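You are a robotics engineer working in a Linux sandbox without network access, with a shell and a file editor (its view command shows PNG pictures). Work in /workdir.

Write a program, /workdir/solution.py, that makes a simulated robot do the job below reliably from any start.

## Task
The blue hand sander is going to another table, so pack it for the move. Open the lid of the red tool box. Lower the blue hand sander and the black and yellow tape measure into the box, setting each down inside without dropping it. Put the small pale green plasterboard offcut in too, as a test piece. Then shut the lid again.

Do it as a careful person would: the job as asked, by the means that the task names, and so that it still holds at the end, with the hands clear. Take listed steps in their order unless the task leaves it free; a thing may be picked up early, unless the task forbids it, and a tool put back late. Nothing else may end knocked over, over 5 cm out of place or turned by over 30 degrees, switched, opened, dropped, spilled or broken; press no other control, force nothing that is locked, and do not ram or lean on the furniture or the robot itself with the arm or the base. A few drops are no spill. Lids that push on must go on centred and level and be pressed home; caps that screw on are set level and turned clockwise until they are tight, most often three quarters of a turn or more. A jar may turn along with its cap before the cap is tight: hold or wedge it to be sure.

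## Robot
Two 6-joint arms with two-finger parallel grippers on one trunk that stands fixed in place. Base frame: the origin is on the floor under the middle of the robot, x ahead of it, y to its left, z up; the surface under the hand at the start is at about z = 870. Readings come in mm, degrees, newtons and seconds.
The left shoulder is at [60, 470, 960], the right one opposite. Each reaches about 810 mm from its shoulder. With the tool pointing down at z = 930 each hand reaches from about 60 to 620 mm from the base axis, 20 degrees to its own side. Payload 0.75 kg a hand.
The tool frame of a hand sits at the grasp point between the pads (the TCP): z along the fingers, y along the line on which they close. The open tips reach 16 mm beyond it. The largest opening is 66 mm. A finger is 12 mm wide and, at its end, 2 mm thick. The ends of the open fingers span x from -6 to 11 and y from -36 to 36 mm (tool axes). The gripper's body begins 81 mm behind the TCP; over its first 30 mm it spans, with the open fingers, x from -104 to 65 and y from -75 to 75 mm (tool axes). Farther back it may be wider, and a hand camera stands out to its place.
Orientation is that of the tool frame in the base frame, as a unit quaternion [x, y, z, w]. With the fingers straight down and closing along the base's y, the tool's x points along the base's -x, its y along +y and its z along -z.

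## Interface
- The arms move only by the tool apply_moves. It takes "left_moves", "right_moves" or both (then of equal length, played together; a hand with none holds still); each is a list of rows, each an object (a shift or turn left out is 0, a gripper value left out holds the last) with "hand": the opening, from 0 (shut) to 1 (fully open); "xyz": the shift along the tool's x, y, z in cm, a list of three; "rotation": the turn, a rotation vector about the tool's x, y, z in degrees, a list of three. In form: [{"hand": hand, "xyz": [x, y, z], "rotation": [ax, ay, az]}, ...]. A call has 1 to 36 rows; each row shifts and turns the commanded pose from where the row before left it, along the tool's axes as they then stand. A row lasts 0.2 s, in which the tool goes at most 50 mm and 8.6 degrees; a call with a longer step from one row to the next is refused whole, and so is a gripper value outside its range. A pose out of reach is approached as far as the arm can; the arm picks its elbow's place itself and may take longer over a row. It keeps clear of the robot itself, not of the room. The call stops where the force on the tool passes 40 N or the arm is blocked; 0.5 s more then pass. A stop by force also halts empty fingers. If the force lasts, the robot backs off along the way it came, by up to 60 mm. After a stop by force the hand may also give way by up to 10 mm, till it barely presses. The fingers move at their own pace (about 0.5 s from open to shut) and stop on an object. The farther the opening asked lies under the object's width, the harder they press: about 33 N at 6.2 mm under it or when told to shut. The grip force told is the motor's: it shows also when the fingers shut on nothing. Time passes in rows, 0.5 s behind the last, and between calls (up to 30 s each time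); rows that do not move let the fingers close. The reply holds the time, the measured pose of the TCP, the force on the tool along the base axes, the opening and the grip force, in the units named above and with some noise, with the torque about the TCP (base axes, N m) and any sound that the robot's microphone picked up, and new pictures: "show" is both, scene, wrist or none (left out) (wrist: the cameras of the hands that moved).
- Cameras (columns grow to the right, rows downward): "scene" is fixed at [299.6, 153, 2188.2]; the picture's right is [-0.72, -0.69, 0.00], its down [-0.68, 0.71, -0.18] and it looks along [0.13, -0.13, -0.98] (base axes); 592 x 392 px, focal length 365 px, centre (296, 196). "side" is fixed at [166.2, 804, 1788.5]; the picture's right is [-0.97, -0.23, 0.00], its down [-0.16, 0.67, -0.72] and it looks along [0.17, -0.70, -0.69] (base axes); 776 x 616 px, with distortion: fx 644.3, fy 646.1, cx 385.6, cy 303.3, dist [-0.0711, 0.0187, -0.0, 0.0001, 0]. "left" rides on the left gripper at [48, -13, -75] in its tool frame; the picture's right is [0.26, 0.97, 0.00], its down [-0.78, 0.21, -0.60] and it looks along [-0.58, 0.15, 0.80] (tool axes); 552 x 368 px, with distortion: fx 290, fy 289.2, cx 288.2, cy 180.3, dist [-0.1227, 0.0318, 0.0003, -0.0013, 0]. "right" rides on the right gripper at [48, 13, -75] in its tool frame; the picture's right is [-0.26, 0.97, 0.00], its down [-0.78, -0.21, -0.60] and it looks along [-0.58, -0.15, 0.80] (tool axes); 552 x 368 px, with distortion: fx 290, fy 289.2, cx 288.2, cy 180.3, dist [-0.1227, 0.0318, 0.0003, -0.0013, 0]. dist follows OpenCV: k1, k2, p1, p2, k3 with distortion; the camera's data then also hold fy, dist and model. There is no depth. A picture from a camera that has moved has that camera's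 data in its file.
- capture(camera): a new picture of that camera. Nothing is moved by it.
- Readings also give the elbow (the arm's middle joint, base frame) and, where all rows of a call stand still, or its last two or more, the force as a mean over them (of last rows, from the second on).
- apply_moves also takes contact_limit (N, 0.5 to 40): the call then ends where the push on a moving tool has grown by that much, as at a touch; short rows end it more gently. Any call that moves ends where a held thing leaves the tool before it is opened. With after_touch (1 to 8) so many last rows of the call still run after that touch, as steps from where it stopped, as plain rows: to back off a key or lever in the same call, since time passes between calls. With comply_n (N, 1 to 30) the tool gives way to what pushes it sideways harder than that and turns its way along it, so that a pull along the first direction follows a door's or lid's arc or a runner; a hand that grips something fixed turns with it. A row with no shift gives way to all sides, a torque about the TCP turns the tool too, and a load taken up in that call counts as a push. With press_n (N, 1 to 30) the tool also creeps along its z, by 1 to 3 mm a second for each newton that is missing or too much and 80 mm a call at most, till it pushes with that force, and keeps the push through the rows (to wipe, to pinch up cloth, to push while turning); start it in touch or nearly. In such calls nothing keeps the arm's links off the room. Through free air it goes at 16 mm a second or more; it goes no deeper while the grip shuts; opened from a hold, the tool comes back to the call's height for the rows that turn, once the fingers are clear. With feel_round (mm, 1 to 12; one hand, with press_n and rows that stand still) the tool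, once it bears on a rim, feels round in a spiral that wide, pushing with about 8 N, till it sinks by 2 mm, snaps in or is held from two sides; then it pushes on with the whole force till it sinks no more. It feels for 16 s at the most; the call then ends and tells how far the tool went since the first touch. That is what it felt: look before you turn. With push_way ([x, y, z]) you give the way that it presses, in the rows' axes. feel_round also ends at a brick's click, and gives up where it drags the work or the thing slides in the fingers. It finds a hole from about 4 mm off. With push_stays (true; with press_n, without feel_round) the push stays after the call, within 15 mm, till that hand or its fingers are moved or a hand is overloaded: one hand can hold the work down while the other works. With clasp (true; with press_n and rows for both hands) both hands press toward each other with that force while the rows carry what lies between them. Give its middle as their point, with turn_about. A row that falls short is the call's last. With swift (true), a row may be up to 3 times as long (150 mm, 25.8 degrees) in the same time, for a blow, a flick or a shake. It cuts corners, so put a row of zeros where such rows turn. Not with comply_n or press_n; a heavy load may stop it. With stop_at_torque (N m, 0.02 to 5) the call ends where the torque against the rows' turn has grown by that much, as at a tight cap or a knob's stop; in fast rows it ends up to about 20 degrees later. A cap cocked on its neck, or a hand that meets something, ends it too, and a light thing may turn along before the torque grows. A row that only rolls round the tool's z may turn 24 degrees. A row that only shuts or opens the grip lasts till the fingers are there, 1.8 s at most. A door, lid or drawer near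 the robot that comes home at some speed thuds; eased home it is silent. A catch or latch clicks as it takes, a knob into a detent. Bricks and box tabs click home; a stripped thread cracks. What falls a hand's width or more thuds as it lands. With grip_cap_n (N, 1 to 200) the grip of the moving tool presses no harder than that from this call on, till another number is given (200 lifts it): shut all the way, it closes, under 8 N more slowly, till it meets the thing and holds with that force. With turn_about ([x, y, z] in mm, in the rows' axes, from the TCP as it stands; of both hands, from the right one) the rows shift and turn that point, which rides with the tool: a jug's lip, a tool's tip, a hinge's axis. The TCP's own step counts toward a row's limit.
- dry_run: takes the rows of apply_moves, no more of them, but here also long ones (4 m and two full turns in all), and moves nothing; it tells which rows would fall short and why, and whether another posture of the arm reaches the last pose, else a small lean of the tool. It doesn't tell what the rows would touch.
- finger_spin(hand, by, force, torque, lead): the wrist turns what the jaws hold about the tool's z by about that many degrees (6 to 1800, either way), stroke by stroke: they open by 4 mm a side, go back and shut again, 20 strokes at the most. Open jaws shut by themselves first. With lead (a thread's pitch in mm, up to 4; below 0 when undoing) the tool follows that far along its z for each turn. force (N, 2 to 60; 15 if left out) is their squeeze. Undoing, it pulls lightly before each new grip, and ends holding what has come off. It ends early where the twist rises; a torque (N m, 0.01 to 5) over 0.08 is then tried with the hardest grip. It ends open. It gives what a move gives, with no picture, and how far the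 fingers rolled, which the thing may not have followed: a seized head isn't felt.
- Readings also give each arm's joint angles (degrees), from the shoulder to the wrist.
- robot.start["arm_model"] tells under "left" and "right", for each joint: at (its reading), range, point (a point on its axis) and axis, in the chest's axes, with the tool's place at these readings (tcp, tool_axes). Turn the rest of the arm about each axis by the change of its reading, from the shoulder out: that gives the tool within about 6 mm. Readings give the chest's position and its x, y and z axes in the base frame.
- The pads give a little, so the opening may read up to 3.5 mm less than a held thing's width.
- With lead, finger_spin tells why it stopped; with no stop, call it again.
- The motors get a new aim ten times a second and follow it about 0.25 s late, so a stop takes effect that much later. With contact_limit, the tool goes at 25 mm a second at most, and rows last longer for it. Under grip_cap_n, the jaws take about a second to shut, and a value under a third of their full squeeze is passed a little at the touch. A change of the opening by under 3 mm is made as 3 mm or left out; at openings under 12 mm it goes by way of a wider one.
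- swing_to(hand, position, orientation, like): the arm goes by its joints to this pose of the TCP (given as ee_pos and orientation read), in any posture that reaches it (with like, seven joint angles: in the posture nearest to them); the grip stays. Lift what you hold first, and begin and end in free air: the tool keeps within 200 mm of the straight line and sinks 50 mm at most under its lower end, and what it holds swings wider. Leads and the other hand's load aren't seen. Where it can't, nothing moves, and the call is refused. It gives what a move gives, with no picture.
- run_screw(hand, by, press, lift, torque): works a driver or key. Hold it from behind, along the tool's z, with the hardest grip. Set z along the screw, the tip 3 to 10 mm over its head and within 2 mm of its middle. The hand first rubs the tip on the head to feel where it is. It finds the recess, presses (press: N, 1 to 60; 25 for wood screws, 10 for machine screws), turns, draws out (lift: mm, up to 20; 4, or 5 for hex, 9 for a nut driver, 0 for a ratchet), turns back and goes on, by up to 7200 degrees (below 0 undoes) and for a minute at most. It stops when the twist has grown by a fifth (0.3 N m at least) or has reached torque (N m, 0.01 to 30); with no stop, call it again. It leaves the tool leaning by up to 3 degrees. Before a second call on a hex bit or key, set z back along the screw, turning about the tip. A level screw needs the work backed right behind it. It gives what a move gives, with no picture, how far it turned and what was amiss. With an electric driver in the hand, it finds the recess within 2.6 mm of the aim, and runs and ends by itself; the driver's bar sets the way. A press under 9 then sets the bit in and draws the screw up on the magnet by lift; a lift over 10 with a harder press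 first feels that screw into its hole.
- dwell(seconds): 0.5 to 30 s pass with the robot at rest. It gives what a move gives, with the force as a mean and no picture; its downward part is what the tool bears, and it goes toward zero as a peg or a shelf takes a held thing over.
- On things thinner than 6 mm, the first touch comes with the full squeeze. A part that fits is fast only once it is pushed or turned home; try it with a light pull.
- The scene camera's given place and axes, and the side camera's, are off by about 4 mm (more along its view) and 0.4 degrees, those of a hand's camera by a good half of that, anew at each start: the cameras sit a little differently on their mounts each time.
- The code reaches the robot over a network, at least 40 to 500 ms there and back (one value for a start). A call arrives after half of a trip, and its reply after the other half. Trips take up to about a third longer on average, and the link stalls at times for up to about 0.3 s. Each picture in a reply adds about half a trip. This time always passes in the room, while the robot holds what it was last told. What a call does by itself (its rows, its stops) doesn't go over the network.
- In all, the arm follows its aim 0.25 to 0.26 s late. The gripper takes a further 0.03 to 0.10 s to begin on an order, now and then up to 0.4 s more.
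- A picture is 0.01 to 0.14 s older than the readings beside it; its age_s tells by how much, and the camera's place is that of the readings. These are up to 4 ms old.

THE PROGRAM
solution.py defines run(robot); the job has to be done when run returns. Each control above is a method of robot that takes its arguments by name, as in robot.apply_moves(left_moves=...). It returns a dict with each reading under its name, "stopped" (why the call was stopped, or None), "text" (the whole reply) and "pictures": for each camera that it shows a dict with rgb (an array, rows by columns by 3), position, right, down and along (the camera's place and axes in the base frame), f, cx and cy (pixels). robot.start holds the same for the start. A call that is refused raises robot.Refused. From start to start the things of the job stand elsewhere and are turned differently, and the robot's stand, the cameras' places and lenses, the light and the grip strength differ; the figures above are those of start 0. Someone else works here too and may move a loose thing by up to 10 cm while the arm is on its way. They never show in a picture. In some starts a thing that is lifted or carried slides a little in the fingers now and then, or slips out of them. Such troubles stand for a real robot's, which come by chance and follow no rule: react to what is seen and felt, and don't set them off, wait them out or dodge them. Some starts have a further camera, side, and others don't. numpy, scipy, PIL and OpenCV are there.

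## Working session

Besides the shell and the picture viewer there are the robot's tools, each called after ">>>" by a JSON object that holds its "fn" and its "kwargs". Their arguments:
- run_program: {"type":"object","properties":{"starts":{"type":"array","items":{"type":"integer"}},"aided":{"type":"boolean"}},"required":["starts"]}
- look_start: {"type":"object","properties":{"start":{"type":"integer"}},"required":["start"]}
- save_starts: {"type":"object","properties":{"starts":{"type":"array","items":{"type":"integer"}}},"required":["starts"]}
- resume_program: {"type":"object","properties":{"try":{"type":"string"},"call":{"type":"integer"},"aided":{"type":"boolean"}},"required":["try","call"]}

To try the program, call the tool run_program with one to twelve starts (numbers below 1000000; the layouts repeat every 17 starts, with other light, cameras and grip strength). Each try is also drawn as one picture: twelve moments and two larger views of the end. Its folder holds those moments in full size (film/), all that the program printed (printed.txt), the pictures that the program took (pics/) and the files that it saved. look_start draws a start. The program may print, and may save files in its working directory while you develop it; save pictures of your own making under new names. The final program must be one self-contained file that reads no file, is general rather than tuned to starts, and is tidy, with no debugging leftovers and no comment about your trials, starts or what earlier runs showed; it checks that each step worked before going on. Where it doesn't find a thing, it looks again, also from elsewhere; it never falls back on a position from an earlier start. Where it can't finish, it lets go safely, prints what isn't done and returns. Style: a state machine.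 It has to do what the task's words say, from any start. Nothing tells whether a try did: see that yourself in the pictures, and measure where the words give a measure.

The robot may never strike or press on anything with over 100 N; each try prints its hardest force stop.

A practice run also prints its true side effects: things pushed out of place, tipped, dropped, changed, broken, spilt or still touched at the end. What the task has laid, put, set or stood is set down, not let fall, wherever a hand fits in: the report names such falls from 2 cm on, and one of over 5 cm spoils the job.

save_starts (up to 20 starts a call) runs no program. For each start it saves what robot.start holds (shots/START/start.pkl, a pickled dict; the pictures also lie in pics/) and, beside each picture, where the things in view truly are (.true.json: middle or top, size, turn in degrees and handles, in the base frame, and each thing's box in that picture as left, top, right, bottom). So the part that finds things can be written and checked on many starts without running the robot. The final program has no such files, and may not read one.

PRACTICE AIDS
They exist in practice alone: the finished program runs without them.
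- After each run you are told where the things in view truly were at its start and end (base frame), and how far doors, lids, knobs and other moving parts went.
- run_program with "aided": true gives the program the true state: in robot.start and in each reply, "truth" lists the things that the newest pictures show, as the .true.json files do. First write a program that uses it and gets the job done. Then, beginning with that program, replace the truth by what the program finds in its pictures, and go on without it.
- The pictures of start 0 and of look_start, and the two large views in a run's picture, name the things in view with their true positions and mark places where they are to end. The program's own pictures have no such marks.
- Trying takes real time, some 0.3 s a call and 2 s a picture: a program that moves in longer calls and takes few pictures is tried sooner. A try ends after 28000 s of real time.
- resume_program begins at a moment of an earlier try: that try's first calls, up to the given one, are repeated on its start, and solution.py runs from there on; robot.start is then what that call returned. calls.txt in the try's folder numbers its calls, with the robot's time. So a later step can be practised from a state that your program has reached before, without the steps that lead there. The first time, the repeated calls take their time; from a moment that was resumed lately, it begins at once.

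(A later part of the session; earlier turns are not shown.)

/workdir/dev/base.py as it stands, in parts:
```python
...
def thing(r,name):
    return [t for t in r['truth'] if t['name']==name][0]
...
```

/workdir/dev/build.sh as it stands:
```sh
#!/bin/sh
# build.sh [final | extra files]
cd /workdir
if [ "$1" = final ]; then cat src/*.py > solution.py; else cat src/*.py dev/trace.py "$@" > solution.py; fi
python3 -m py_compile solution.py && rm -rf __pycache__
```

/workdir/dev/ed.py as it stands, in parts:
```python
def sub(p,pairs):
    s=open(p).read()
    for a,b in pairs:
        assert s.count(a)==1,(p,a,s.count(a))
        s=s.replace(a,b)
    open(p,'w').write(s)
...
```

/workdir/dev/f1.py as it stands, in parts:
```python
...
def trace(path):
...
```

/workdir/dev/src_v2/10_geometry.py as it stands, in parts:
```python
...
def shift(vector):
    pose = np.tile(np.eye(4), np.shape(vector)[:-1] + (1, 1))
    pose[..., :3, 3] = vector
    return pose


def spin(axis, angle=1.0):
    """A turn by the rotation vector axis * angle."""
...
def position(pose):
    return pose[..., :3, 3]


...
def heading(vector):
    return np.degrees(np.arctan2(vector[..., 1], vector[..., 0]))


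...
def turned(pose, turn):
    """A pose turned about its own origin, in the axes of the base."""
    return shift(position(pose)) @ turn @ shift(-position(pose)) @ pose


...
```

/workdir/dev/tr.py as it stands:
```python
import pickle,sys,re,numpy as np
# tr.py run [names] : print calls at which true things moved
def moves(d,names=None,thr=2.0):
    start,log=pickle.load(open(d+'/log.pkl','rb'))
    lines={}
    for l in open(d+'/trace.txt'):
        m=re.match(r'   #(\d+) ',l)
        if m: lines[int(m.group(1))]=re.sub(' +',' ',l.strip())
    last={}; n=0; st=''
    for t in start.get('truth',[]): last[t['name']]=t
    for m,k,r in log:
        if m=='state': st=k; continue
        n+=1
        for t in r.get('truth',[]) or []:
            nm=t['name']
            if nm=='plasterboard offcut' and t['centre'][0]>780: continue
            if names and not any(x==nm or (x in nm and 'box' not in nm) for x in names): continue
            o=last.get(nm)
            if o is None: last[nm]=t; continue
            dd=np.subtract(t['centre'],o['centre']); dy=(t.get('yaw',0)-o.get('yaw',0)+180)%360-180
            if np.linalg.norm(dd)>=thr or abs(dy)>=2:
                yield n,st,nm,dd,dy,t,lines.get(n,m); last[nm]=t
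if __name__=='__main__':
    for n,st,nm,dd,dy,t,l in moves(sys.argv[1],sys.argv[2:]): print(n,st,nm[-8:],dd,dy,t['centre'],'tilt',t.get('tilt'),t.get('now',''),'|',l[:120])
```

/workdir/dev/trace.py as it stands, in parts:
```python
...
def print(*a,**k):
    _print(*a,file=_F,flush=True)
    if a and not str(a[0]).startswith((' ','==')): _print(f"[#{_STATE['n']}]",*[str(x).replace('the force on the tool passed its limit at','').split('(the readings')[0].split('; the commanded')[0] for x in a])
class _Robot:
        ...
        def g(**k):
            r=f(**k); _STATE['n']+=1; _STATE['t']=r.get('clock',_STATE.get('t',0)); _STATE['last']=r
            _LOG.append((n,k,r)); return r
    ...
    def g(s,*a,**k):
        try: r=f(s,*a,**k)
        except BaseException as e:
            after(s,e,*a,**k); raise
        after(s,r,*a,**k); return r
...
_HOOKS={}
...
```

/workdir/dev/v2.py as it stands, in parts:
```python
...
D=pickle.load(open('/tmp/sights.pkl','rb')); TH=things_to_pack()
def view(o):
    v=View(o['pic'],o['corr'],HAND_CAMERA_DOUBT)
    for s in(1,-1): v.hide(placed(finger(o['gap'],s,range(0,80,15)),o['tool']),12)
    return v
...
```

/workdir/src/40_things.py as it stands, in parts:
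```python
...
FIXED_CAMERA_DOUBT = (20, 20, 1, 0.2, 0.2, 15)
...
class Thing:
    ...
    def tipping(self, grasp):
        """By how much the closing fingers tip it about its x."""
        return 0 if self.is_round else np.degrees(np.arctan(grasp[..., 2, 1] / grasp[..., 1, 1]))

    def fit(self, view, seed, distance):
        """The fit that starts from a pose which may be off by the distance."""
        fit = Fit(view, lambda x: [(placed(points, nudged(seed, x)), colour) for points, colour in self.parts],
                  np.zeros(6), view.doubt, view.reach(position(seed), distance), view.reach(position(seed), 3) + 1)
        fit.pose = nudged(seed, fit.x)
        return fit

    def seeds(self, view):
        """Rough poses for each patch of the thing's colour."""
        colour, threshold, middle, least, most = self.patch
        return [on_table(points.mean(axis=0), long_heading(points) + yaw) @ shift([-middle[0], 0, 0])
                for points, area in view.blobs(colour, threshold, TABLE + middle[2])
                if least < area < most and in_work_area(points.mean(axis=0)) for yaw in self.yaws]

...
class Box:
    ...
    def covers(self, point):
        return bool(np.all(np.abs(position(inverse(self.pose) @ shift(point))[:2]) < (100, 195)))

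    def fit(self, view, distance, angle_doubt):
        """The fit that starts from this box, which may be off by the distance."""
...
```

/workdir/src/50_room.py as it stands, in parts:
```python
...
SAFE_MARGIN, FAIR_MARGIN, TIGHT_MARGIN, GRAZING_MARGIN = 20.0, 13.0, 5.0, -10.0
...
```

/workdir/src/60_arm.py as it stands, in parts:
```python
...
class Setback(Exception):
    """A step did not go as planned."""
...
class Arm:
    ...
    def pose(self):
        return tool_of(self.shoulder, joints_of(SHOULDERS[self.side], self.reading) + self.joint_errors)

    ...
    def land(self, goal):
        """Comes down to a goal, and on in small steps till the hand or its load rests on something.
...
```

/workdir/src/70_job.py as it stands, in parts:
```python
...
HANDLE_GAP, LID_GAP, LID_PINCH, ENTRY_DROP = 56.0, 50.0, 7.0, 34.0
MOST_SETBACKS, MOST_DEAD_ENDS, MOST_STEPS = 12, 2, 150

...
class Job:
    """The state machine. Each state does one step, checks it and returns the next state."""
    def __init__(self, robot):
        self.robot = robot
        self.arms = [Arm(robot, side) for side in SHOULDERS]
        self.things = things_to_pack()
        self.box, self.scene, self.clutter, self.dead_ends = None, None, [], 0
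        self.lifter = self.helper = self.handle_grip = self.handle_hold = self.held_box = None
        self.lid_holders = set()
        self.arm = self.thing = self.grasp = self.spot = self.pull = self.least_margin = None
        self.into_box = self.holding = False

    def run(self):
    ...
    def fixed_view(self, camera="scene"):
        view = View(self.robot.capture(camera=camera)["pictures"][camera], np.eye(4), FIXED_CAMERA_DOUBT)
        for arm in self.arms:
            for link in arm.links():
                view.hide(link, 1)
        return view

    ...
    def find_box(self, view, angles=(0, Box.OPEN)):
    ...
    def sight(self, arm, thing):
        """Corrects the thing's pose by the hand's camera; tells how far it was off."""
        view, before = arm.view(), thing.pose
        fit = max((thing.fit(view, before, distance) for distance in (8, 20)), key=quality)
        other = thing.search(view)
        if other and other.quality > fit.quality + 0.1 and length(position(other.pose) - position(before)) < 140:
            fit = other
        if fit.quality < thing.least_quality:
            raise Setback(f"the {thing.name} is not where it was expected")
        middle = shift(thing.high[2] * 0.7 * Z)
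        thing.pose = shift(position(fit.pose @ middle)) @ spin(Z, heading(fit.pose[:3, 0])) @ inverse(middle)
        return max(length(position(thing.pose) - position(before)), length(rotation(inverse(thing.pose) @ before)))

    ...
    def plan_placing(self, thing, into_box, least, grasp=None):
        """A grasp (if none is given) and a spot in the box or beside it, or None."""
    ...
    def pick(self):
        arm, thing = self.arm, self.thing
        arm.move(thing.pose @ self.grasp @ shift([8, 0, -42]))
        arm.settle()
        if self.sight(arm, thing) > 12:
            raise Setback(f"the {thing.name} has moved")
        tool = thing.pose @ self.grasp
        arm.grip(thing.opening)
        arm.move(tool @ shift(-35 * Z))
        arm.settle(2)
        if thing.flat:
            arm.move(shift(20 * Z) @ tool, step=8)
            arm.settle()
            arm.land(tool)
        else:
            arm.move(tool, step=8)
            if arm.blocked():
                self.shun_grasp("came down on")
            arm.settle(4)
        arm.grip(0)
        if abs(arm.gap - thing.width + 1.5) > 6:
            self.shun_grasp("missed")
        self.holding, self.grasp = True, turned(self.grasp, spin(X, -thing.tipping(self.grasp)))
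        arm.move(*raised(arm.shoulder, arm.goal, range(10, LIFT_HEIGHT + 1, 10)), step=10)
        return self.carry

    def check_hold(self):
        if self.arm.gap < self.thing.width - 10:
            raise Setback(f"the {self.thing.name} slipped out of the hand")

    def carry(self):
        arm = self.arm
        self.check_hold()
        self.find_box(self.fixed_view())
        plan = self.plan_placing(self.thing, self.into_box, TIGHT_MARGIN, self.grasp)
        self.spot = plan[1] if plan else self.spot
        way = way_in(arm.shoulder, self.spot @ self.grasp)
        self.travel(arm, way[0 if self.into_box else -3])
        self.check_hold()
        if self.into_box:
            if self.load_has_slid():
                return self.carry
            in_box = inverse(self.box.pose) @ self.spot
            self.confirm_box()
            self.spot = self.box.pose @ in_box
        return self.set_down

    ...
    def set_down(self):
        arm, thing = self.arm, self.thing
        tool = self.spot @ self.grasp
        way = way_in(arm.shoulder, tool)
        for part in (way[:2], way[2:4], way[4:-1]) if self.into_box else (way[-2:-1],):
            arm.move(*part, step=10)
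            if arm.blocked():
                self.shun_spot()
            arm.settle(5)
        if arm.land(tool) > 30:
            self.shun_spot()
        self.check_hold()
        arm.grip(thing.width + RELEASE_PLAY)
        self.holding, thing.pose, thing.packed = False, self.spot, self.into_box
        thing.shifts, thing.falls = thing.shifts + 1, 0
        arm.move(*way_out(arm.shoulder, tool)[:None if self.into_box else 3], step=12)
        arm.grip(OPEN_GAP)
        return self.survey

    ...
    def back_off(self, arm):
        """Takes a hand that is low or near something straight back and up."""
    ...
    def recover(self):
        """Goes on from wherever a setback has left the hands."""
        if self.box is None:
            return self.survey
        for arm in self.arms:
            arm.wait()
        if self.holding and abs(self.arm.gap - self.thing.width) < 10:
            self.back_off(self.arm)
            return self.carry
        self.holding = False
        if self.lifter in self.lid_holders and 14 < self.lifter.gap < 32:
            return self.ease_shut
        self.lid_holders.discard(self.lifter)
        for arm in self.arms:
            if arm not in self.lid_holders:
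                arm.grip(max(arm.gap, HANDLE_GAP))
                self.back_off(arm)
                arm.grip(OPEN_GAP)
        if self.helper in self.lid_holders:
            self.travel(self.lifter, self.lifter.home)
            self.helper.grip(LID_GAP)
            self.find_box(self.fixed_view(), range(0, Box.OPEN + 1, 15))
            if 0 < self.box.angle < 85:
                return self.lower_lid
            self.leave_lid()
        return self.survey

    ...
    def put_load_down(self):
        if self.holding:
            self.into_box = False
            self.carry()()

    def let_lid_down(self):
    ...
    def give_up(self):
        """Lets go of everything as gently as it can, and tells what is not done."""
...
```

```bash
cd /workdir/dev && awk '/== swing_open/{f=1} f' ../runs/031_start90/trace.txt | cut -c1-140 | sed -n '10,90p'; python3 tr.py ../runs/031_start90 "hand sander" "fitter's tool box" 2>&1 | cut -c1-100 | head -40
```

```text
   #135 t224 l leave_lid<swing_open n8 p[ 463.  114. 1179.] e[-0.1  1.3  6.4] r1.3 lag-17.6 g50.0 F[ 12 -18   3]
   #136 t226 l grip<leave_lid n2 p[ 462.  115. 1179.] e[-1.2  2.3  5.5] r1.0 lag-18.4 g65.9 F[  7 -10  -1]
== survey #136
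   #137 t232 l travel<park n26 p[ 300.  470. 1158.] e[-0.1 -0.1 -0.3] r0.2 lag-2.3 g65.9 F[13 -1 10]
  #138 box True [432. -84. 870.] 10.2 105 q0.71 m165 x[-0.   6.4 -0.1  0.  -0.  -0.5  0.2]
   hand sander True [407. 280. 870.] 139.1 False
   tape measure True [ 503. -456.  870.] -2.0 False
   plasterboard offcut False [ 381. -578.  870.] -29.9 False
   plasterboard offcut False [ 381. -578.  870.] -29.9 False
   #140 t235 r travel<views n7 p[ 293. -550. 1060.] e[ 1.2 -0.8  0.5] r0.3 lag-1.3 g65.9 F[12 -3  7]
   plasterboard offcut True [ 381. -577.  870.] -29.8 False
   #142 t237 r travel<park n7 p[ 300. -471. 1158.] e[-0.6 -0.7 -0.5] r0.5 lag-0.1 g65.9 F[-11  -1 -12]
== decide #142
  move hand sander True 13.0 tilt 18 joints [-27.  16.  99.  -6.  48.  17.] spot [-35.  85.   5.] 90.0
== approach #142
   #143 t241 l travel<approach n10 p[385. 300. 997.] e[-1.1  1.3  0.7] r0.4 lag5.7 g65.9 F[2 0 8]
  #144 sight 178.7970670783379 [455. 298. 868.] -42.1 q0.60 m119 x[14.8 -8.5 -2.3  0.6 -0.7 -0.4]
  move hand sander True 13.0 tilt 12 joints [-21.  22.  91.  -5.  57.  23.] spot [-35.  85.   5.] -90.0
   #145 t244 l travel<approach n3 p[421. 327. 995.] e[-3.1  1.  -2.1] r0.7 lag-1.3 g65.9 F[-14   4  -8]
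  #146 sight 16.167947353078713 [456. 315. 868.] -42.2 q0.75 m139 x[ 2.  17.5  0.4  1.3 -1.5 -0.1]
  move hand sander True 13.0 tilt 12 joints [-19.  21.  92.  -6.  57.  26.] spot [-35.  85.   5.] -90.0
   #147 t246 l travel<approach n1 p[423. 341. 996.] e[-1.6 -1.3 -1.4] r0.5 lag-8.4 g65.9 F[15 -6  2]
  #148 sight 0.5321949212748854 [455. 315. 868.] -42.2 q0.74 m135 x[ 1.5  1.4 -0.4  1.3 -1.7 -0. ]
== pick #148
   #149 t248 l pick n2 p[436. 332. 973.] e[-0.8 -0.5  1.2] r0.3 lag5.4 g65.9 F[3 1 8]
  #150 sight 1.476209461562419 [456. 313. 867.] -42.3 q0.75 m121 x[ 2.8  1.4 -2.6  1.4 -1.5  0.8]
   #151 t249 l grip<pick n2 p[435. 331. 970.] e[-1.1 -1.2 -2.1] r0.3 lag2.1 g52.2 F[-2  1  4]
   #152 t250 l pick n1 p[441. 325. 963.] e[-2.3  0.5 -3.4] r0.8 lag-1.2 g52.2 F[-15   7  -2]
   #153 t251 l settle<pick n1 p[444. 324. 965.] e[ 0.5 -0.5 -1.2] r0.3 lag-2.1 g52.2 F[-13   5  -3]
   #154 t253 l pick n5 p[450. 320. 935.] e[1.4 0.  2.3] r0.6 lag4.5 g52.2 F[4 0 8]
   #155 t254 l grip<pick n2 p[450. 320. 934.] e[ 1.3 -0.1  1.2] r0.6 lag3.4 g26.3 F[ 5 -1 10]
   #156 t256 l pick n7 p[448. 320. 999.] e[-0.8  0.9 -3. ] r0.5 lag-18.4 g26.3 F[ -1   1 -12]
== carry #156
  #157 box True [432. -84. 870.] 10.2 105 q0.71 m163 x[-0.3 -0.  -0.1  0.  -0.  -0.   0.2]
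   #158 t265 l travel<carry n36 p[ 383.   35. 1118.] e[ 2.2 31.7 17.8] r1.4 lag16.8 g26.3 F[-17  21 -16]
   #159 t266 l travel<carry n4 p[ 381.    4. 1093.] e[-0.3  0.5 -7.3] r1.5 lag-8.2 g26.3 F[-16  25 -14]
  #160 load False q0.67 m71 x[-1.4  6.1  0.2 -3.1 -3.2 -0.8]
  #161 box True [432. -83. 870.] 10.1 105 q0.69 m146 x[ 3.4 -6.6 -0.1  0.  -0.  -0.3  0.1]
== set_down #161
   #162 t268 l set_down n3 p[ 380.    4. 1084.] e[-1.6  0.7  3.7] r0.5 lag-1.6 g26.3 F[ 4 -5  6]
   #163 t270 l set_down n4 p[ 379.    4. 1038.] e[-2.3  0.5 -2.2] r0.7 lag-4.5 g26.3 F[-18  25 -12]
   #164 t272 l set_down n6 p[383.   1. 979.] e[ 1.1 -2.7 -0.9] r0.8 lag-0.4 g26.3 F[-4  2  2]
   #165 t273 l land<set_down n4 p[382.  -0. 970.] e[ 0.7 -3.6 15.6] r1.8 lag-0.3 g25.9 F[ 19 -30  17]
   #166 t274 l land<set_down n1 p[382.  -1. 970.] e[0. 0. 0.] r0.0 lag0.0 g25.9 F[-5  6 -3]
set_down: the left arm was stopped (stopped in row 1 (left hand): the force on the tool passed its limit at 40 N (the readings are from afte
== recover #166
   #167 t275 l wait<recover n2 p[382.  -1. 970.] e[-0.  -0.1  0.1] r0.0 lag0.1 g25.9 F[-3  3 -2]
   #168 t276 r wait<recover n2 p[ 301. -470. 1160.] e[0.5 0.5 1.6] r0.3 lag2.0 g65.9 F[ 0 -1  1]
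   #169 t279 l back_off<recover n12 p[ 382.   -1. 1086.] e[-0.7 -0.4  2.9] r0.4 lag-21.9 g25.9 F[ 11 -14   2]
== carry #169
  #170 box True [432. -83. 870.] 10.1 105 q0.71 m150 x[-0.5 -0.1 -0.1  0.  -0.   0.1  0.2]
   #171 t281 l travel<carry n1 p[ 381.    3. 1106.] e[-0.3 -0.6  5.9] r0.9 lag-18.2 g25.9 F[ 14 -20   7]
  #172 load False q0.53 m56 x[-4.3 11.1 -0.9  7.5  1.1  0.1]
  #173 box True [432. -83. 870.] 10.0 105 q0.69 m145 x[ 0.  -0.1 -0.   0.  -0.  -0.1  0. ]
== set_down #173
   #174 t283 l set_down n3 p[ 382.    6. 1084.] e[0.2 2.3 3.8] r0.1 lag6.0 g25.9 F[-7  8 -5]
   #175 t284 l set_down n4 p[ 383.    5. 1044.] e[1.7 1.5 3.8] r0.6 lag9.2 g25.9 F[-5  7  0]
   #176 t286 l set_down n6 p[382.   2. 978.] e[ 0.1 -1.2 -1.9] r0.3 lag9.9 g25.9 F[ 3 -7  7]
   #177 t288 l land<set_down n4 p[381.   0. 971.] e[-0.9 -3.  16.7] r1.7 lag7.7 g25.9 F[ 20 -29  17]
   #178 t289 l land<set_down n1 p[381.  -0. 971.] e[0. 0. 0.] r0.0 lag0.0 g25.9 F[-6  6 -4]
set_down: the left arm was stopped (stopped in row 1 (left hand): the force on the tool passed its limit at 40 N (the readings are from afte
== recover #178
   #179 t290 l wait<recover n2 p[381.  -0. 971.] e[-0.1  0.   0.2] r0.0 lag0.2 g25.9 F[-10  12  -6]
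   #180 t291 r wait<recover n2 p[ 301. -470. 1160.] e[0.5 0.7 1.5] r0.3 lag1.9 g65.9 F[0 0 0]
   #181 t294 l back_off<recover n12 p[ 379.   -1. 1084.] e[-1.3 -1.1  1.5] r0.2 lag-23.2 g25.9 F[ -1   1 -11]
== carry #181
  #182 box True [432. -83. 870.] 10.1 105 q0.71 m144 x[-0.   0.1 -0.   0.  -0.   0.   0. ]
   #183 t296 l travel<carry n1 p[ 382.    2. 1102.] e[ 0.8 -1.6  1.8] r0.4 lag-22.5 g25.5 F[ 14 -20   5]
  #184 load False q0.53 m53 x[-3.3  6.   2.8  6.3  1.4 -0.3]
  #185 box True [432. -83. 870.] 10.1 105 q0.69 m145 x[ 3.7 -6.4 -0.1  0.  -0.  -0.3  0.1]
== set_down #185
   #186 t298 l set_down n3 p[ 381.    6. 1079.] e[-0.3  2.8 -1.2] r0.7 lag8.6 g25.9 F[ 4 -2  5]
   #187 t299 l set_down n4 p[ 381.    6. 1041.] e[-0.2  2.2  0.7] r0.3 lag9.1 g25.9 F[-6  7 -1]
   #188 t301 l set_down n6 p[382.   0. 982.] e[ 0.8 -3.1  2.1] r0.9 lag9.4 g25.9 F[ 4 -9  7]
   #189 t302 l land<set_down n4 p[382.   1. 971.] e[ 0.1 -2.4 17.2] r1.9 lag1.7 g25.9 F[ 20 -29  15]
   #190 t303 l land<set_down n1 p[382.   1. 971.] e[ 0.1 -2.8 20.3] r2.3 lag5.3 g25.9 F[ 20 -28  16]
   #191 t304 l land<set_down n1 p[382.   0. 972.] e[0. 0. 0.] r0.0 lag0.0 g25.9 F[0 0 0]
set_down: the left arm was stopped (stopped in row 1 (left hand): the force on the tool passed its limit at 40 N (the readings are from afte
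== recover #191
   #192 t306 l wait<recover n2 p[382.   0. 973.] e[ 0.  -0.2  0.2] r0.2 lag0.2 g25.9 F[-1  0  0]
   #193 t306 r wait<recover n2 p[ 301. -469. 1160.] e[0.5 0.8 1.5] r0.3 lag1.9 g65.9 F[1 0 0]
116 raise_lid tool box [ 2. -1.  1.] 0.0 [441.0, -91.0, 932.0] tilt 0  | #116 t191 r swing_handle<tu
122 prop_lid tool box [-1. -2. -1.] -1.0 [440.0, -93.0, 931.0] tilt 0  | #122 t199 r grip<leave_hand
129 swing_open tool box [-2.  6.  0.] 1.0 [438.0, -87.0, 931.0] tilt 0  | #129 t215 l grip<turn_by_s
130 swing_open tool box [-2.  1.  0.] 0.0 [436.0, -86.0, 931.0] tilt 0  | #130 t217 l turn_by_side_w
132 swing_open tool box [ 0. -1.  3.] 0.0 [436.0, -87.0, 934.0] tilt 1  | #132 t220 l turn_by_side_w
133 swing_open tool box [ 5.  1. -2.] -1.0 [441.0, -86.0, 932.0] tilt 0  | #133 t221 l turn_by_side_
143 approach d sander [ 5. 48.  0.] 0.0 [422.0, 325.0, 911.0] tilt 0  | #143 t241 l travel<approach 
144 approach d sander [ 1. 11.  0.] -1.0 [423.0, 336.0, 911.0] tilt 0  | capture
145 approach d sander [ 1. 14.  0.] 0.0 [424.0, 350.0, 911.0] tilt 0  | #145 t244 l travel<approach 
156 pick d sander [-1.  2. 67.] 0.0 [423.0, 352.0, 978.0] tilt 1  | #156 t256 l pick n7 p[448. 320. 
158 carry d sander [ -33. -276.  109.] -37.0 [390.0, 76.0, 1087.0] tilt 14  | #158 t265 l travel<car
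159 carry d sander [ -1. -31. -25.] 0.0 [389.0, 45.0, 1062.0] tilt 14  | #159 t266 l travel<carry n4
162 set_down d sander [-2.  1. -8.] 0.0 [387.0, 46.0, 1054.0] tilt 12  | #162 t268 l set_down n3 p[ 
163 set_down d sander [ -4.   9. -27.] 0.0 [383.0, 55.0, 1027.0] tilt 11  | #163 t270 l set_down n4 
164 set_down d sander [  4.  -4. -26.] -2.0 [387.0, 51.0, 1001.0] tilt 44  | #164 t272 l set_down n6
165 set_down d sander [ 0. -2. -5.] 0.0 [387.0, 49.0, 996.0] tilt 48  | #165 t273 l land<set_down n4
169 recover d sander [ 1. -6. 68.] 2.0 [388.0, 43.0, 1064.0] tilt 6  | #169 t279 l back_off<recover 
171 carry d sander [ 0.  4. 18.] 0.0 [388.0, 47.0, 1082.0] tilt 9  | #171 t281 l travel<carry n1 p[ 
174 set_down d sander [  0.   4. -19.] 0.0 [388.0, 51.0, 1063.0] tilt 6  | #174 t283 l set_down n3 p
175 set_down d sander [  0.   2. -32.] -1.0 [388.0, 53.0, 1031.0] tilt 7  | #175 t284 l set_down n4 
176 set_down d sander [ -2.  -1. -30.] -1.0 [386.0, 52.0, 1001.0] tilt 45  | #176 t286 l set_down n6
177 set_down d sander [ 0. -3. -5.] 0.0 [386.0, 49.0, 996.0] tilt 47  | #177 t288 l land<set_down n4
181 recover d sander [ 0. -6. 67.] 1.0 [386.0, 43.0, 1063.0] tilt 6  | #181 t294 l back_off<recover 
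183 carry d sander [ 3.  2. 16.] 1.0 [389.0, 45.0, 1079.0] tilt 8  | #183 t296 l travel<carry n1 p[ 
184 carry d sander [0. 0. 3.] 0.0 [389.0, 45.0, 1082.0] tilt 9  | capture
186 set_down d sander [ -1.   6. -24.] -1.0 [388.0, 51.0, 1058.0] tilt 5  | #186 t298 l set_down n3 
187 set_down d sander [ -2.   3. -29.] 0.0 [386.0, 54.0, 1029.0] tilt 8  | #187 t299 l set_down n4 p
188 set_down d sander [  1.  -4. -27.] -1.0 [387.0, 50.0, 1002.0] tilt 42  | #188 t301 l set_down n6
189 set_down d sander [ 0. -1. -5.] 0.0 [387.0, 49.0, 997.0] tilt 47  | #189 t302 l land<set_down n4
194 recover d sander [ 1. -5. 66.] 2.0 [388.0, 44.0, 1063.0] tilt 7  | #194 t310 l back_off<recover 
196 carry d sander [ 0.  2. 16.] 0.0 [388.0, 46.0, 1079.0] tilt 9  | #196 t312 l travel<carry n1 p[ 
199 set_down d sander [ -1.   2. -15.] 0.0 [387.0, 48.0, 1064.0] tilt 6  | #199 t313 l set_down n3 p
200 set_down d sander [ 1.  0. -5.] 0.0 [388.0, 48.0, 1059.0] tilt 5  | #200 t314 l settle<set_down 
201 set_down d sander [  0.   2. -28.] -1.0 [388.0, 50.0, 1031.0] tilt 5  | #201 t316 l set_down n4 
202 set_down d sander [-1.  3. -3.] 0.0 [387.0, 53.0, 1028.0] tilt 9  | #202 t317 l settle<set_down 
203 set_down d sander [ -1.  -1. -28.] -1.0 [386.0, 52.0, 1000.0] tilt 45  | #203 t319 l set_down n6
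204 set_down d sander [ 1. -4. -5.] 0.0 [387.0, 48.0, 995.0] tilt 48  | #204 t320 l land<set_down n4
207 set_down d sander [-1. -4. -3.] 1.0 [386.0, 44.0, 992.0] tilt 46  | #207 t323 l land<set_down n1
208 set_down d sander [0. 0. 3.] 0.0 [386.0, 44.0, 995.0] tilt 44  | #208 t324 l relax<land n1 p[381
209 set_down d sander [ -1.  -9. -28.] -1.0 [385.0, 35.0, 967.0] tilt 57  | #209 t326 l grip<set_dow
```

```bash
cd /workdir/dev && python3 tr.py ../runs/031_start81 "fitter's tool box" 2>&1 | cut -c1-200 | head -20; echo; python3 tr.py ../runs/031_start92 "hand sander" 2>&1 | cut -c1-200 | head -12; grep -n -E "sight|slid|load" ../runs/031_start92/trace.txt | head
```

```text
50 raise_lid tool box [5. 2. 0.] 0.0 [367.0, -40.0, 931.0] tilt 0  | #50 t98 r grip<take_handle n2 p[ 359. -72. 1070.] e[-1.4 4.9 12.2] r1.7 lag12.0 g22.0 F[ 5 4 12]
55 raise_lid tool box [ 1. -3.  1.] 0.0 [368.0, -43.0, 932.0] tilt 0  | #55 t104 r swing_handle<turn_by_handle n3 p[ 393. -70. 1102.] e[ 2.9 -1.5 -1. ] r0.4 lag-11.9 g22.0 F[-19 -8 -14]
69 swing_open tool box [-3. 10. -1.] 0.0 [365.0, -33.0, 931.0] tilt 0  | #69 t128 l grip<turn_by_side_wall n2 p[ 344. 152. 1147.] e[-0.5 -2.7 3. ] r1.1 lag-13.9 g5.4 F[ 0 -8 0]
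70 swing_open tool box [-2.  1.  0.] 1.0 [363.0, -32.0, 931.0] tilt 0  | #70 t130 l turn_by_side_wall<swing_open n5 p[ 386. 158. 1167.] e[ 0.8 2.1 -2.1] r0.9 lag-10.6 g5.4 F[-7 13 -8]
71 swing_open tool box [0. 0. 2.] 0.0 [363.0, -32.0, 933.0] tilt 0  | #71 t131 l turn_by_side_wall<swing_open n4 p[ 422. 160. 1174.] e[ 0.6 0. -4. ] r0.8 lag-12.4 g5.4 F[ -9 14 -10]
73 swing_open tool box [8. 3. 0.] -2.0 [371.0, -29.0, 933.0] tilt 0  | #73 t134 l turn_by_side_wall<swing_open n4 p[ 493. 164. 1171.] e[-1.6 -3.8 -3.7] r0.5 lag-19.9 g5.8 F[-14 13 -10]
74 swing_open tool box [ 0.  0. -2.] 0.0 [371.0, -29.0, 931.0] tilt 0  | #74 t136 l grip<turn_by_side_wall n2 p[ 497. 166. 1181.] e[ 1.7 -2.1 6.2] r1.8 lag-10.0 g49.7 F[-4 5 -3]
195 take_open_lid tool box [5. 6. 0.] 3.0 [376.0, -23.0, 931.0] tilt 0  | #195 t315 l grip<turn_by_side_wall n2 p[ 508. 178. 1164.] e[-2.9 -7.5 0.4] r1.3 lag-1.6 g5.0 F[-5 3 0]
199 take_open_lid tool box [0. 2. 0.] 0.0 [376.0, -21.0, 931.0] tilt 0  | #199 t322 l turn_by_side_wall<take_open_lid n5 p[ 342. 162. 1129.] e[-0.3 -0.1 -0.7] r0.4 lag8.2 g5.0 F[ 2 -4 8]
212 lower_lid tool box [2. 0. 0.] 0.0 [378.0, -21.0, 931.0] tilt 0  | #212 t342 r grip<take_handle n2 p[ 410. -52. 1105.] e[-0.5 0.1 2.9] r0.7 lag4.6 g22.3 F[3 1 8]
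218 ease_shut tool box [2. 3. 0.] 0.0 [380.0, -18.0, 931.0] tilt 0  | #218 t350 r swing_handle<turn_by_handle n4 p[ 379. -55. 1076.] e[-0.7 -0.1 -2.1] r0.5 lag-13.6 g22.3 F[11 7 4]
220 ease_shut tool box [2. 1. 0.] -1.0 [382.0, -17.0, 931.0] tilt 0  | #220 t352 r swing_handle<ease_shut n1 p[ 376. -54. 1069.] e[ 0.8 1.1 -2.1] r0.6 lag-14.5 g22.3 F[12 9 4] heard: click

46 approach d sander [ 11. -18.   0.] 1.0 [370.0, 259.0, 911.0] tilt 0  | #46 t107 l travel<approach n16 p[ 343. 259. 1001.] e[ 0.8 4.1 -1.5] r0.7 lag3.0 g65.9 F[ 2 -1 7]
47 approach d sander [ 21. -33.   0.] 1.0 [391.0, 226.0, 911.0] tilt 0  | capture
48 recover d sander [ 14. -23.   0.] 0.0 [405.0, 203.0, 911.0] tilt 0  | #48 t109 l wait<recover n2 p[ 342. 258. 1000.] e[ 0.3 3.5 -3.2] r0.8 lag1.3 g65.9 F[0 2 5]
66 pick d sander [ 2. -1.  0.] 0.0 [407.0, 202.0, 911.0] tilt 0  | #66 t135 l grip<pick n2 p[402. 198. 934.] e[1. 0. 0.6] r0.4 lag1.7 g25.9 F[ 5 -5 12]
67 pick d sander [ 1.  0. 65.] 0.0 [408.0, 202.0, 976.0] tilt 1  | #67 t137 l pick n7 p[403. 198. 999.] e[ 2. -0.1 -4.1] r0.8 lag-18.6 g25.9 F[ -1 3 -11]
69 carry d sander [ -45. -154.  116.] -101.0 [363.0, 48.0, 1092.0] tilt 8  | #69 t146 l travel<carry n36 p[ 360. 60. 1114.] e[13.7 67. 13.8] r38.1 lag11.4 g25.9 F[-16 20 -17]
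70 carry d sander [-20. -71. -20.] -38.0 [343.0, -23.0, 1072.0] tilt 13  | #70 t149 l travel<carry n10 p[ 346. -9. 1093.] e[-0.6 -1.7 -7.4] r0.8 lag-8.6 g25.9 F[-15 24 -17]
73 carry d sander [-1. -7.  1.] 0.0 [342.0, -30.0, 1073.0] tilt 15  | #73 t151 l travel<carry n1 p[ 345. -15. 1094.] e[-0.9 -1. -3.8] r0.7 lag-5.1 g25.9 F[-5 9 -3]
75 carry d sander [ 1.  0. -2.] 0.0 [343.0, -30.0, 1071.0] tilt 14  | capture
76 set_down d sander [ -2.   2. -16.] 0.0 [341.0, -28.0, 1055.0] tilt 11  | #76 t153 l set_down n3 p[ 344. -14. 1076.] e[-2.1 0.6 -1.6] r0.6 lag-5.1 g25.9 F[-10 16 -9]
77 set_down d sander [  3.   3. -39.] 0.0 [344.0, -25.0, 1016.0] tilt 6  | #77 t155 l set_down n4 p[ 348. -13. 1038.] e[2.1 1.1 0.6] r0.3 lag-4.3 g25.9 F[-11 16 -8]
78 set_down d sander [ -1.   2. -63.] 0.0 [343.0, -23.0, 953.0] tilt 1  | #78 t157 l set_down n7 p[349. -13. 976.] e[ 2.3 1.7 -1.8] r0.5 lag-1.4 g25.9 F[ 4 -6 5]
63:  #47 sight the hand sander is not where it was expected [366. 279. 870.] 44.8 q0.93 m93 x[ -1.1 -11.4  -0.4   0.6  -1.6  -8.1]
82:  #57 sight 5.142770361881011 [408. 205. 869.] 46.9 q0.88 m161 x[-3.5  0.4 -1.3  0.9 -1.5 -0. ]
87:  #61 sight 0.579156618307326 [408. 205. 868.] 46.9 q0.88 m149 x[-1.5 -1.8 -1.4  0.9 -1.4  0.6]
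98:slid True q0.62 m64 x[-1.7  8.1  1.   0.7  0.4 -1.2]
102:  #74 load False q0.63 m58 x[-1.7  0.4 -1.1  0.3  0.1 -1.4]
130:  #94 sight 4.582876345744509 [ 297. -346.  868.] 25.2 q0.68 m48 x[ 6.7 22.7 -1.5 -0.5 -0.5 -2.6]
133:  #96 sight 0.5628097314620361 [ 298. -346.  868.] 25.7 q0.74 m54 x[ 0.5 -0.3 -0.1 -0.8 -0.1  0.4]
143:  #105 load False q0.56 m23 x[ 0.7  0.4  0.8 -3.1 -2.6  0.9]
174:  #128 sight 4.799832890921617 [ 665. -466.  873.] 27.8 q0.94 m144 x[3.7 1.1 2.9 0.1 0.2 0.5]
177:  #130 sight 0.586516043348996 [ 664. -466.  873.] 27.6 q0.97 m149 x[-0.4  0.4 -0.1 -0.1  0.1 -0.2]
```

```bash
cd /workdir/dev; cat v1.py; cat v3.py; cat > q2.py <<'E'
import sys,re,glob,numpy as np,collections
res=collections.defaultdict(list)
for d in sorted(sum((glob.glob(a) for a in sys.argv[1:]),[])):
    seq=[]
    for l in list(open(d+'/trace.txt'))+['x']:
        m=re.match(r'   #(\d+) t\d+ (.) land<(\S+) n(\d+) p\[(.*?)\] e\[(.*?)\] r\S+ lag(\S+) g(\S+) F\[(.*?)\]',l)
        if m: seq.append((m.group(3),float(m.group(5).split()[2]),float(m.group(6).split()[2]),float(m.group(8))))
        elif seq:
            res[seq[0][0],int(round(seq[0][3]/8))].append((round(14+seq[0][2]+seq[-1][1]-seq[0][1]),d[-11:])); seq=[]
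for k,v in sorted(res.items()):
    h=np.array([a for a,_ in v]); print(k,len(h),np.percentile(h,[0,5,50,95,100]),sorted(v)[-4:])
E
python3 q2.py '../runs/02[0169]*' '../runs/031*'
```

```text
# dataset of hand sights: (run, call, thing index, picture, correction, tool pose, gap, fitted pose)
from lib import *
import re
def nums(s): return [float(x) for x in re.findall(r'-?\d+\.?\d*(?:e-?\d+)?',s)]
out=[]
for d in sorted(glob.glob('../runs/01[4-7]_*')+glob.glob('../runs/02[0-9]_*')):
    if not os.path.exists(d+'/log.pkl'): continue
    st,log=pickle.load(open(d+'/log.pkl','rb')); calls=[(m,k,r) for m,k,r in log if m!='state']
    class R: start=st
    arms={s:Arm(R,s) for s in SHOULDERS}; cur=None
    for l in open(d+'/trace.txt'):
        if l.startswith('  calibrated'):
            s=l.split()[1]; v=nums(l); arms[s].shoulder=SHOULDERS[s]+v[:3]; arms[s].joint_errors=np.array(v[3:9])
        if l.startswith('  move'): cur=['sander','tape','offcut'].index(next(w for w in ('sander','tape','offcut') if w in l))
        m=re.match(r'\s*#(\d+) sight (.*?)\[(.*?)\] (\S+) q(\S+)',l)
        if m:
            n=int(m.group(1)); _,k,r=calls[n-1]; a=arms[k['camera']]
            a.read(next(c[2] for c in calls[n-1::-1] if a.side+'_ee_pos' in c[2]))
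            out.append(dict(run=d[8:],n=n,thing=cur,pic=r['pictures'][a.side],corr=a.pose()@inverse(a.reading),tool=a.pose(),gap=a.gap,pose=shift(nums(m.group(3)))@spin(Z,float(m.group(4))),q=float(m.group(5)),lost='not where' in l,truth=r.get('truth')))
pickle.dump(out,open('/tmp/sights.pkl','wb')); print(len(out),[sum(o['thing']==k for o in out) for k in range(3)])
from v2 import *
class A_:
    def __init__(s,v): s.v=v
    def view(s): return s.v
def one(i):
    o=D[i]; t=TH[o['thing']]; v=view(o); g=np.random.default_rng(i); ref=best(t,v,o['pose']).pose; mid=shift(t.high[2]*.7*Z); out=[]
    for p in (shift([*g.normal(0,5,2),g.normal(0,2)])@turned(o['pose'],spin(Z,g.normal(0,4))),shift(spin(Z,g.uniform(0,360))[:3,0]*g.uniform(30,100))@turned(o['pose'],spin(Z,g.normal(0,6)))):
        t.pose=p; t0=time.time()
        try: Job.sight(None,A_(v),t); e=length(position(t.pose@mid)-position(ref@mid)); a=abs((heading(t.pose[:3,0])-heading(ref[:3,0])+180)%360-180)
        except Setback: e=a=-1
        out+=[e,a]
    return out+[time.time()-t0]
import time
if __name__=='__main__':
    for k in range(3):
        idx=[i for i,o in enumerate(D) if o['thing']==k and (k==1 or not o['lost'])]
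        with mp.Pool(2) as P: A=np.array(P.map(one,idx))
        print(k,len(idx),'near: lost',(A[:,0]<0).sum(),'off>5',(A[:,0]>5).sum(),'flip',(A[:,1]>15).sum(),'| moved: lost',(A[:,2]<0).sum(),'wrong',A[A[:,2]>8,2].round(),'yaw',A[(A[:,3]>12)&(A[:,3]<168 if k else True),3].round(),'t',A[:,4].mean().round(2))
('drag', 4) 16 [ 4.    6.25 10.5  17.25 21.  ] [(12, '020_start39'), (12, '031_start90'), (16, '029_start84'), (21, '020_start40')]
('pick', 8) 91 [-4. -2.  3. 12. 12.] [(12, '029_start81'), (12, '029_start81'), (12, '029_start81'), (12, '029_start81')]
('set_down', 0) 2 [-29.   -28.15 -20.5  -12.85 -12.  ] [(-29, '026_start60'), (-12, '026_start61')]
('set_down', 3) 50 [-7.  -6.  -4.  29.1 32. ] [(28, '031_start90'), (30, '031_start90'), (31, '031_start90'), (32, '031_start90')]
('set_down', 4) 51 [-7.  -5.5 -1.   4.5  9. ] [(4, '031_start91'), (5, '021_start56'), (6, '020_start40'), (9, '020_start39')]
('set_down', 6) 76 [-11.  -8.  -3.   3.  13.] [(3, '026_start65'), (3, '031_start81'), (5, '026_start60'), (13, '026_start60')]
```

```bash
cd /workdir/dev && cat v2.py; sed -i "s#glob.glob('../runs/02\[0-9\]_\*')#glob.glob('../runs/02[0-9]_*')+glob.glob('../runs/03[1-9]_*')#" v1.py && python3 v1.py && cat > q3.py <<'E'
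from v2 import *
FLIP=shift([-56.4,0,0])@spin(Z,180)
def one(i):
    o=D[i]; t=TH[0]; v=view(o)
    tr=[x for x in o['truth'] or [] if x['name']=='hand sander']
    p=o['pose']
    if tr and abs((heading(p[:3,0])-tr[0]['yaw']+180)%360-180)>90: p=p@FLIP
    a=max((t.fit(v,p,d) for d in (8,20)),key=quality); b=max((t.fit(v,a.pose@FLIP,d) for d in (8,20)),key=quality)
    return a.quality,b.quality,a.matched,b.matched,bool(tr)
idx=[i for i,o in enumerate(D) if o['thing']==0 and not o['lost']]
with mp.Pool(2) as P: A=np.array(P.map(one,idx))
print(len(A),A[:,4].mean(),np.percentile(A[:,0],[0,5,50,95]),np.percentile(A[:,1],[5,50,95,100]),np.percentile(A[:,0]-A[:,1],[0,1,5,50]))
for k in np.argsort(A[:,0]-A[:,1])[:14]: print(D[idx[k]]['run'],D[idx[k]]['n'],A[k])
E
python3 q3.py
```

```text
import os; os.environ['OMP_NUM_THREADS']='1'
from lib import *
import multiprocessing as mp
D=pickle.load(open('/tmp/sights.pkl','rb')); TH=things_to_pack()
def view(o):
    v=View(o['pic'],o['corr'],HAND_CAMERA_DOUBT)
    for s in(1,-1): v.hide(placed(finger(o['gap'],s,range(0,80,15)),o['tool']),12)
    return v
VAR={'old':lambda r,g,b:-np.log(b+15),
 'a':lambda r,g,b:-np.log(np.maximum(b-0.4*np.maximum(g-1.45*b,0),0)+15),
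 'b':lambda r,g,b:-np.log(b+15)+0.6*np.clip((g-b)/(g+15)-0.3,0,0.3)/0.3,
 'c':lambda r,g,b:-np.log(b+15)+1.0*np.clip((g-b)/(g+15)-0.28,0,0.2)/0.2}
def best(t,v,p): return max((t.fit(v,p,d) for d in (8,20)),key=lambda f:f.quality)
def one(a):
    i,name=a; o=D[i]; COLOURS['black']=(VAR[name],0.30); t=TH[o['thing']]; v=view(o); g=np.random.default_rng(i)
    f0=best(t,v,o['pose'])
    f1=best(t,v,shift([*g.normal(0,5,2),g.normal(0,2)])@turned(o['pose'],spin(Z,g.normal(0,4))))
    f2=best(t,v,shift(spin(Z,g.uniform(0,360))[:3,0]*g.uniform(40,100))@o['pose'])
    mid=shift(t.high[2]*.7*Z)
    e=lambda f:length(position(f.pose@mid)-position(f0.pose@mid))
    return f0.quality,f1.quality,e(f1),f2.quality,e(f2),position(f0.pose@mid)[2]-TABLE-t.high[2]*.7,length(position(f0.pose@mid)-position(o['pose']@mid))
if __name__=='__main__':
    for k,names in ((1,list(VAR)),(0,['old']),(2,['old'])):
        idx=[i for i,o in enumerate(D) if o['thing']==k and (k==1 or not o['lost'])]
        for name in names:
            with mp.Pool(2) as P: A=np.array(P.map(one,[(i,name) for i in idx]))
            wrong=A[A[:,4]>10,3]
            print(k,name,'q',np.percentile(A[:,0],[0,2,10,50]),'q1',np.percentile(A[:,1],[0,2,10,50]),'e1',np.percentile(A[:,2],[50,90,100]),'wrong q',np.percentile(wrong,[50,90,97,100]),'z',A[:,5].mean().round(1),A[:,5].std().round(1),'chg',np.percentile(A[:,6],[50,90]))
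895 [224, 223, 448]
218 1.0 [0.71 0.82 0.89 0.93] [0.66 0.82 0.85 0.86] [0.04 0.05 0.06 0.09]
028_start72 84 [  0.84   0.8  152.1  108.28   1.  ]
017_start41 85 [  0.89   0.85 168.02 118.91   1.  ]
021_start55 87 [  0.84   0.79 138.73 102.32   1.  ]
017_start38 87 [  0.83   0.78 136.89 100.09   1.  ]
014_start21 88 [  0.86   0.81 149.24 106.51   1.  ]
017_start40 65 [  0.89   0.83 154.89 109.16   1.  ]
028_start74 92 [ 0.72  0.67 80.46 91.48  1.  ]
021_start55 85 [  0.85   0.79 153.33 108.79   1.  ]
031_start92 57 [  0.88   0.83 161.28 112.59   1.  ]
020_start40 64 [  0.88   0.82 155.82 109.7    1.  ]
029_start75 46 [  0.91   0.85 165.   115.58   1.  ]
014_start31 80 [  0.89   0.84 157.87 111.07   1.  ]
025_start33 51 [  0.89   0.84 146.44 106.18   1.  ]
017_start40 67 [  0.88   0.82 143.77 104.74   1.  ]
```

```bash
cd /workdir/dev && python3 - <<'E'
from ed import *
sub('../src/40_things.py',[
("""    def seeds(self, view):
""","""    def right_way_round(self, view, fit):
        \"\"\"The fit, or the one turned end for end about its patch if that is better.\"\"\"
        off_middle = self.patch[2][0]
        if not off_middle:
            return fit
        reverse = self.fit(view, fit.pose @ shift(2 * off_middle * X) @ spin(Z, 180), 12)
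        return reverse if reverse.quality > fit.quality + 0.02 else fit

    def seeds(self, view):
"""),
])
sub('../src/70_job.py',[
("""            fit = other
        if fit.quality""","""            fit = other
        fit = thing.right_way_round(view, fit)
        if fit.quality"""),
("""        self.into_box = self.holding = False
""","""        self.into_box, self.holding, self.hitches = False, False, 0
"""),
("""MOST_SETBACKS, MOST_DEAD_ENDS, MOST_STEPS = 12, 2, 150""","""MOST_HITCHES, MOST_SETBACKS, MOST_DEAD_ENDS, MOST_STEPS = 1, 15, 2, 180"""),
("""        self.holding, self.grasp = True, turned(self.grasp, spin(X, -thing.tipping(self.grasp)))
""","""        self.holding, self.hitches = True, 0
        self.grasp = turned(self.grasp, spin(X, -thing.tipping(self.grasp)))
"""),
("""    def carry(self):
        arm = self.arm
        self.check_hold()
        self.find_box(self.fixed_view())
        plan = self.plan_placing(self.thing, self.into_box, TIGHT_MARGIN, self.grasp)
        self.spot = plan[1] if plan else self.spot
""","""    def carry(self):
        \"\"\"Takes the thing over its spot, or after repeated hitches back to where it was taken.\"\"\"
        arm = self.arm
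        self.check_hold()
        self.find_box(self.fixed_view())
        if self.hitches > MOST_HITCHES:
            self.spot, self.into_box = self.thing.pose, self.box.covers(position(self.thing.pose))
        else:
            plan = self.plan_placing(self.thing, self.into_box, TIGHT_MARGIN, self.grasp)
            self.spot = plan[1] if plan else self.spot
"""),
("""        if arm.land(tool) > 30:
""","""        if arm.land(tool) > 18 and self.hitches <= MOST_HITCHES:
"""),
("""            self.back_off(self.arm)
            return self.carry
""","""            self.hitches += 1
            self.back_off(self.arm)
            return self.carry
"""),
("""            self.into_box = False
            self.carry()()
""","""            self.hitches = MOST_HITCHES + 1
            self.carry()
            self.set_down()
"""),
])
E
./build.sh; cat > q4.py <<'E'
from v2 import *
class A_:
    def __init__(s,v): s.v=v
    def view(s): return s.v
def one(i):
    o=D[i]; t=TH[0]; v=view(o); g=np.random.default_rng(i)
    tr=[x for x in o['truth'] or [] if x['name']=='hand sander'][0]; out=[]
    for p in (o['pose'],o['pose']@shift([-56.4,0,0])@spin(Z,180),shift(spin(Z,g.uniform(0,360))[:3,0]*g.uniform(30,100))@o['pose']):
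        t.pose=p
        try: Job.sight(None,A_(v),t); out.append(abs((heading(t.pose[:3,0])-tr['yaw']+180)%360-180))
        except Setback: out.append(-1)
    return out
idx=[i for i,o in enumerate(D) if o['thing']==0 and not o['lost']]
with mp.Pool(2) as P: A=np.array(P.map(one,idx))
print(len(A),'lost',(A<0).sum(0),'wrong',(A>20).sum(0))
for k in np.flatnonzero((A>20).any(1)): print(D[idx[k]]['run'],D[idx[k]]['n'],A[k])
E
python3 q4.py
```

```text
218 lost [0 0 2] wrong [0 0 0]
```

```bash
cd /workdir && cat > dev/x7.py <<'E'
# fault injection by layout
_F7={'n':0}
def _mode(j):
    x=[t for t in j.robot.start['truth'] if t['name']=='tape measure'][0]['centre'][0]
    return min({552:0,501:1,357:2,391:3,443:4,538:5}.items(),key=lambda kv:abs(kv[0]-x))[1]
def _sd(j):
    m=_mode(j)
    if m==0 and j.into_box and _F7['n']<2: _F7['n']+=1; raise Setback('INJECT hitch')
    if m==1 and j.into_box and j.thing is j.things[1]: raise Setback('INJECT hitch')
_HOOKS['set_down']=_sd
def _so(j):
    if _mode(j)==3: j.give_up(); raise SystemExit
_HOOKS['swing_open']=_so
def _pl(j):
    if _mode(j)==4: j.give_up(); raise SystemExit
_HOOKS['prop_lid']=_pl
_ft=Job.find_thing
def _find(j,t,v):
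    m=_mode(j)
    if m in(2,5) and v.doubt==FIXED_CAMERA_DOUBT and not t.packed and (m==5 or t is j.things[2]): return False
    return _ft(j,t,v)
Job.find_thing=_find
def _sv(j):
    if _mode(j)==2: j.robot.start['pictures'].pop('side',None)
_HOOKS['survey']=_sv
E
dev/build.sh dev/x7.py
```

```text
(no output)
```

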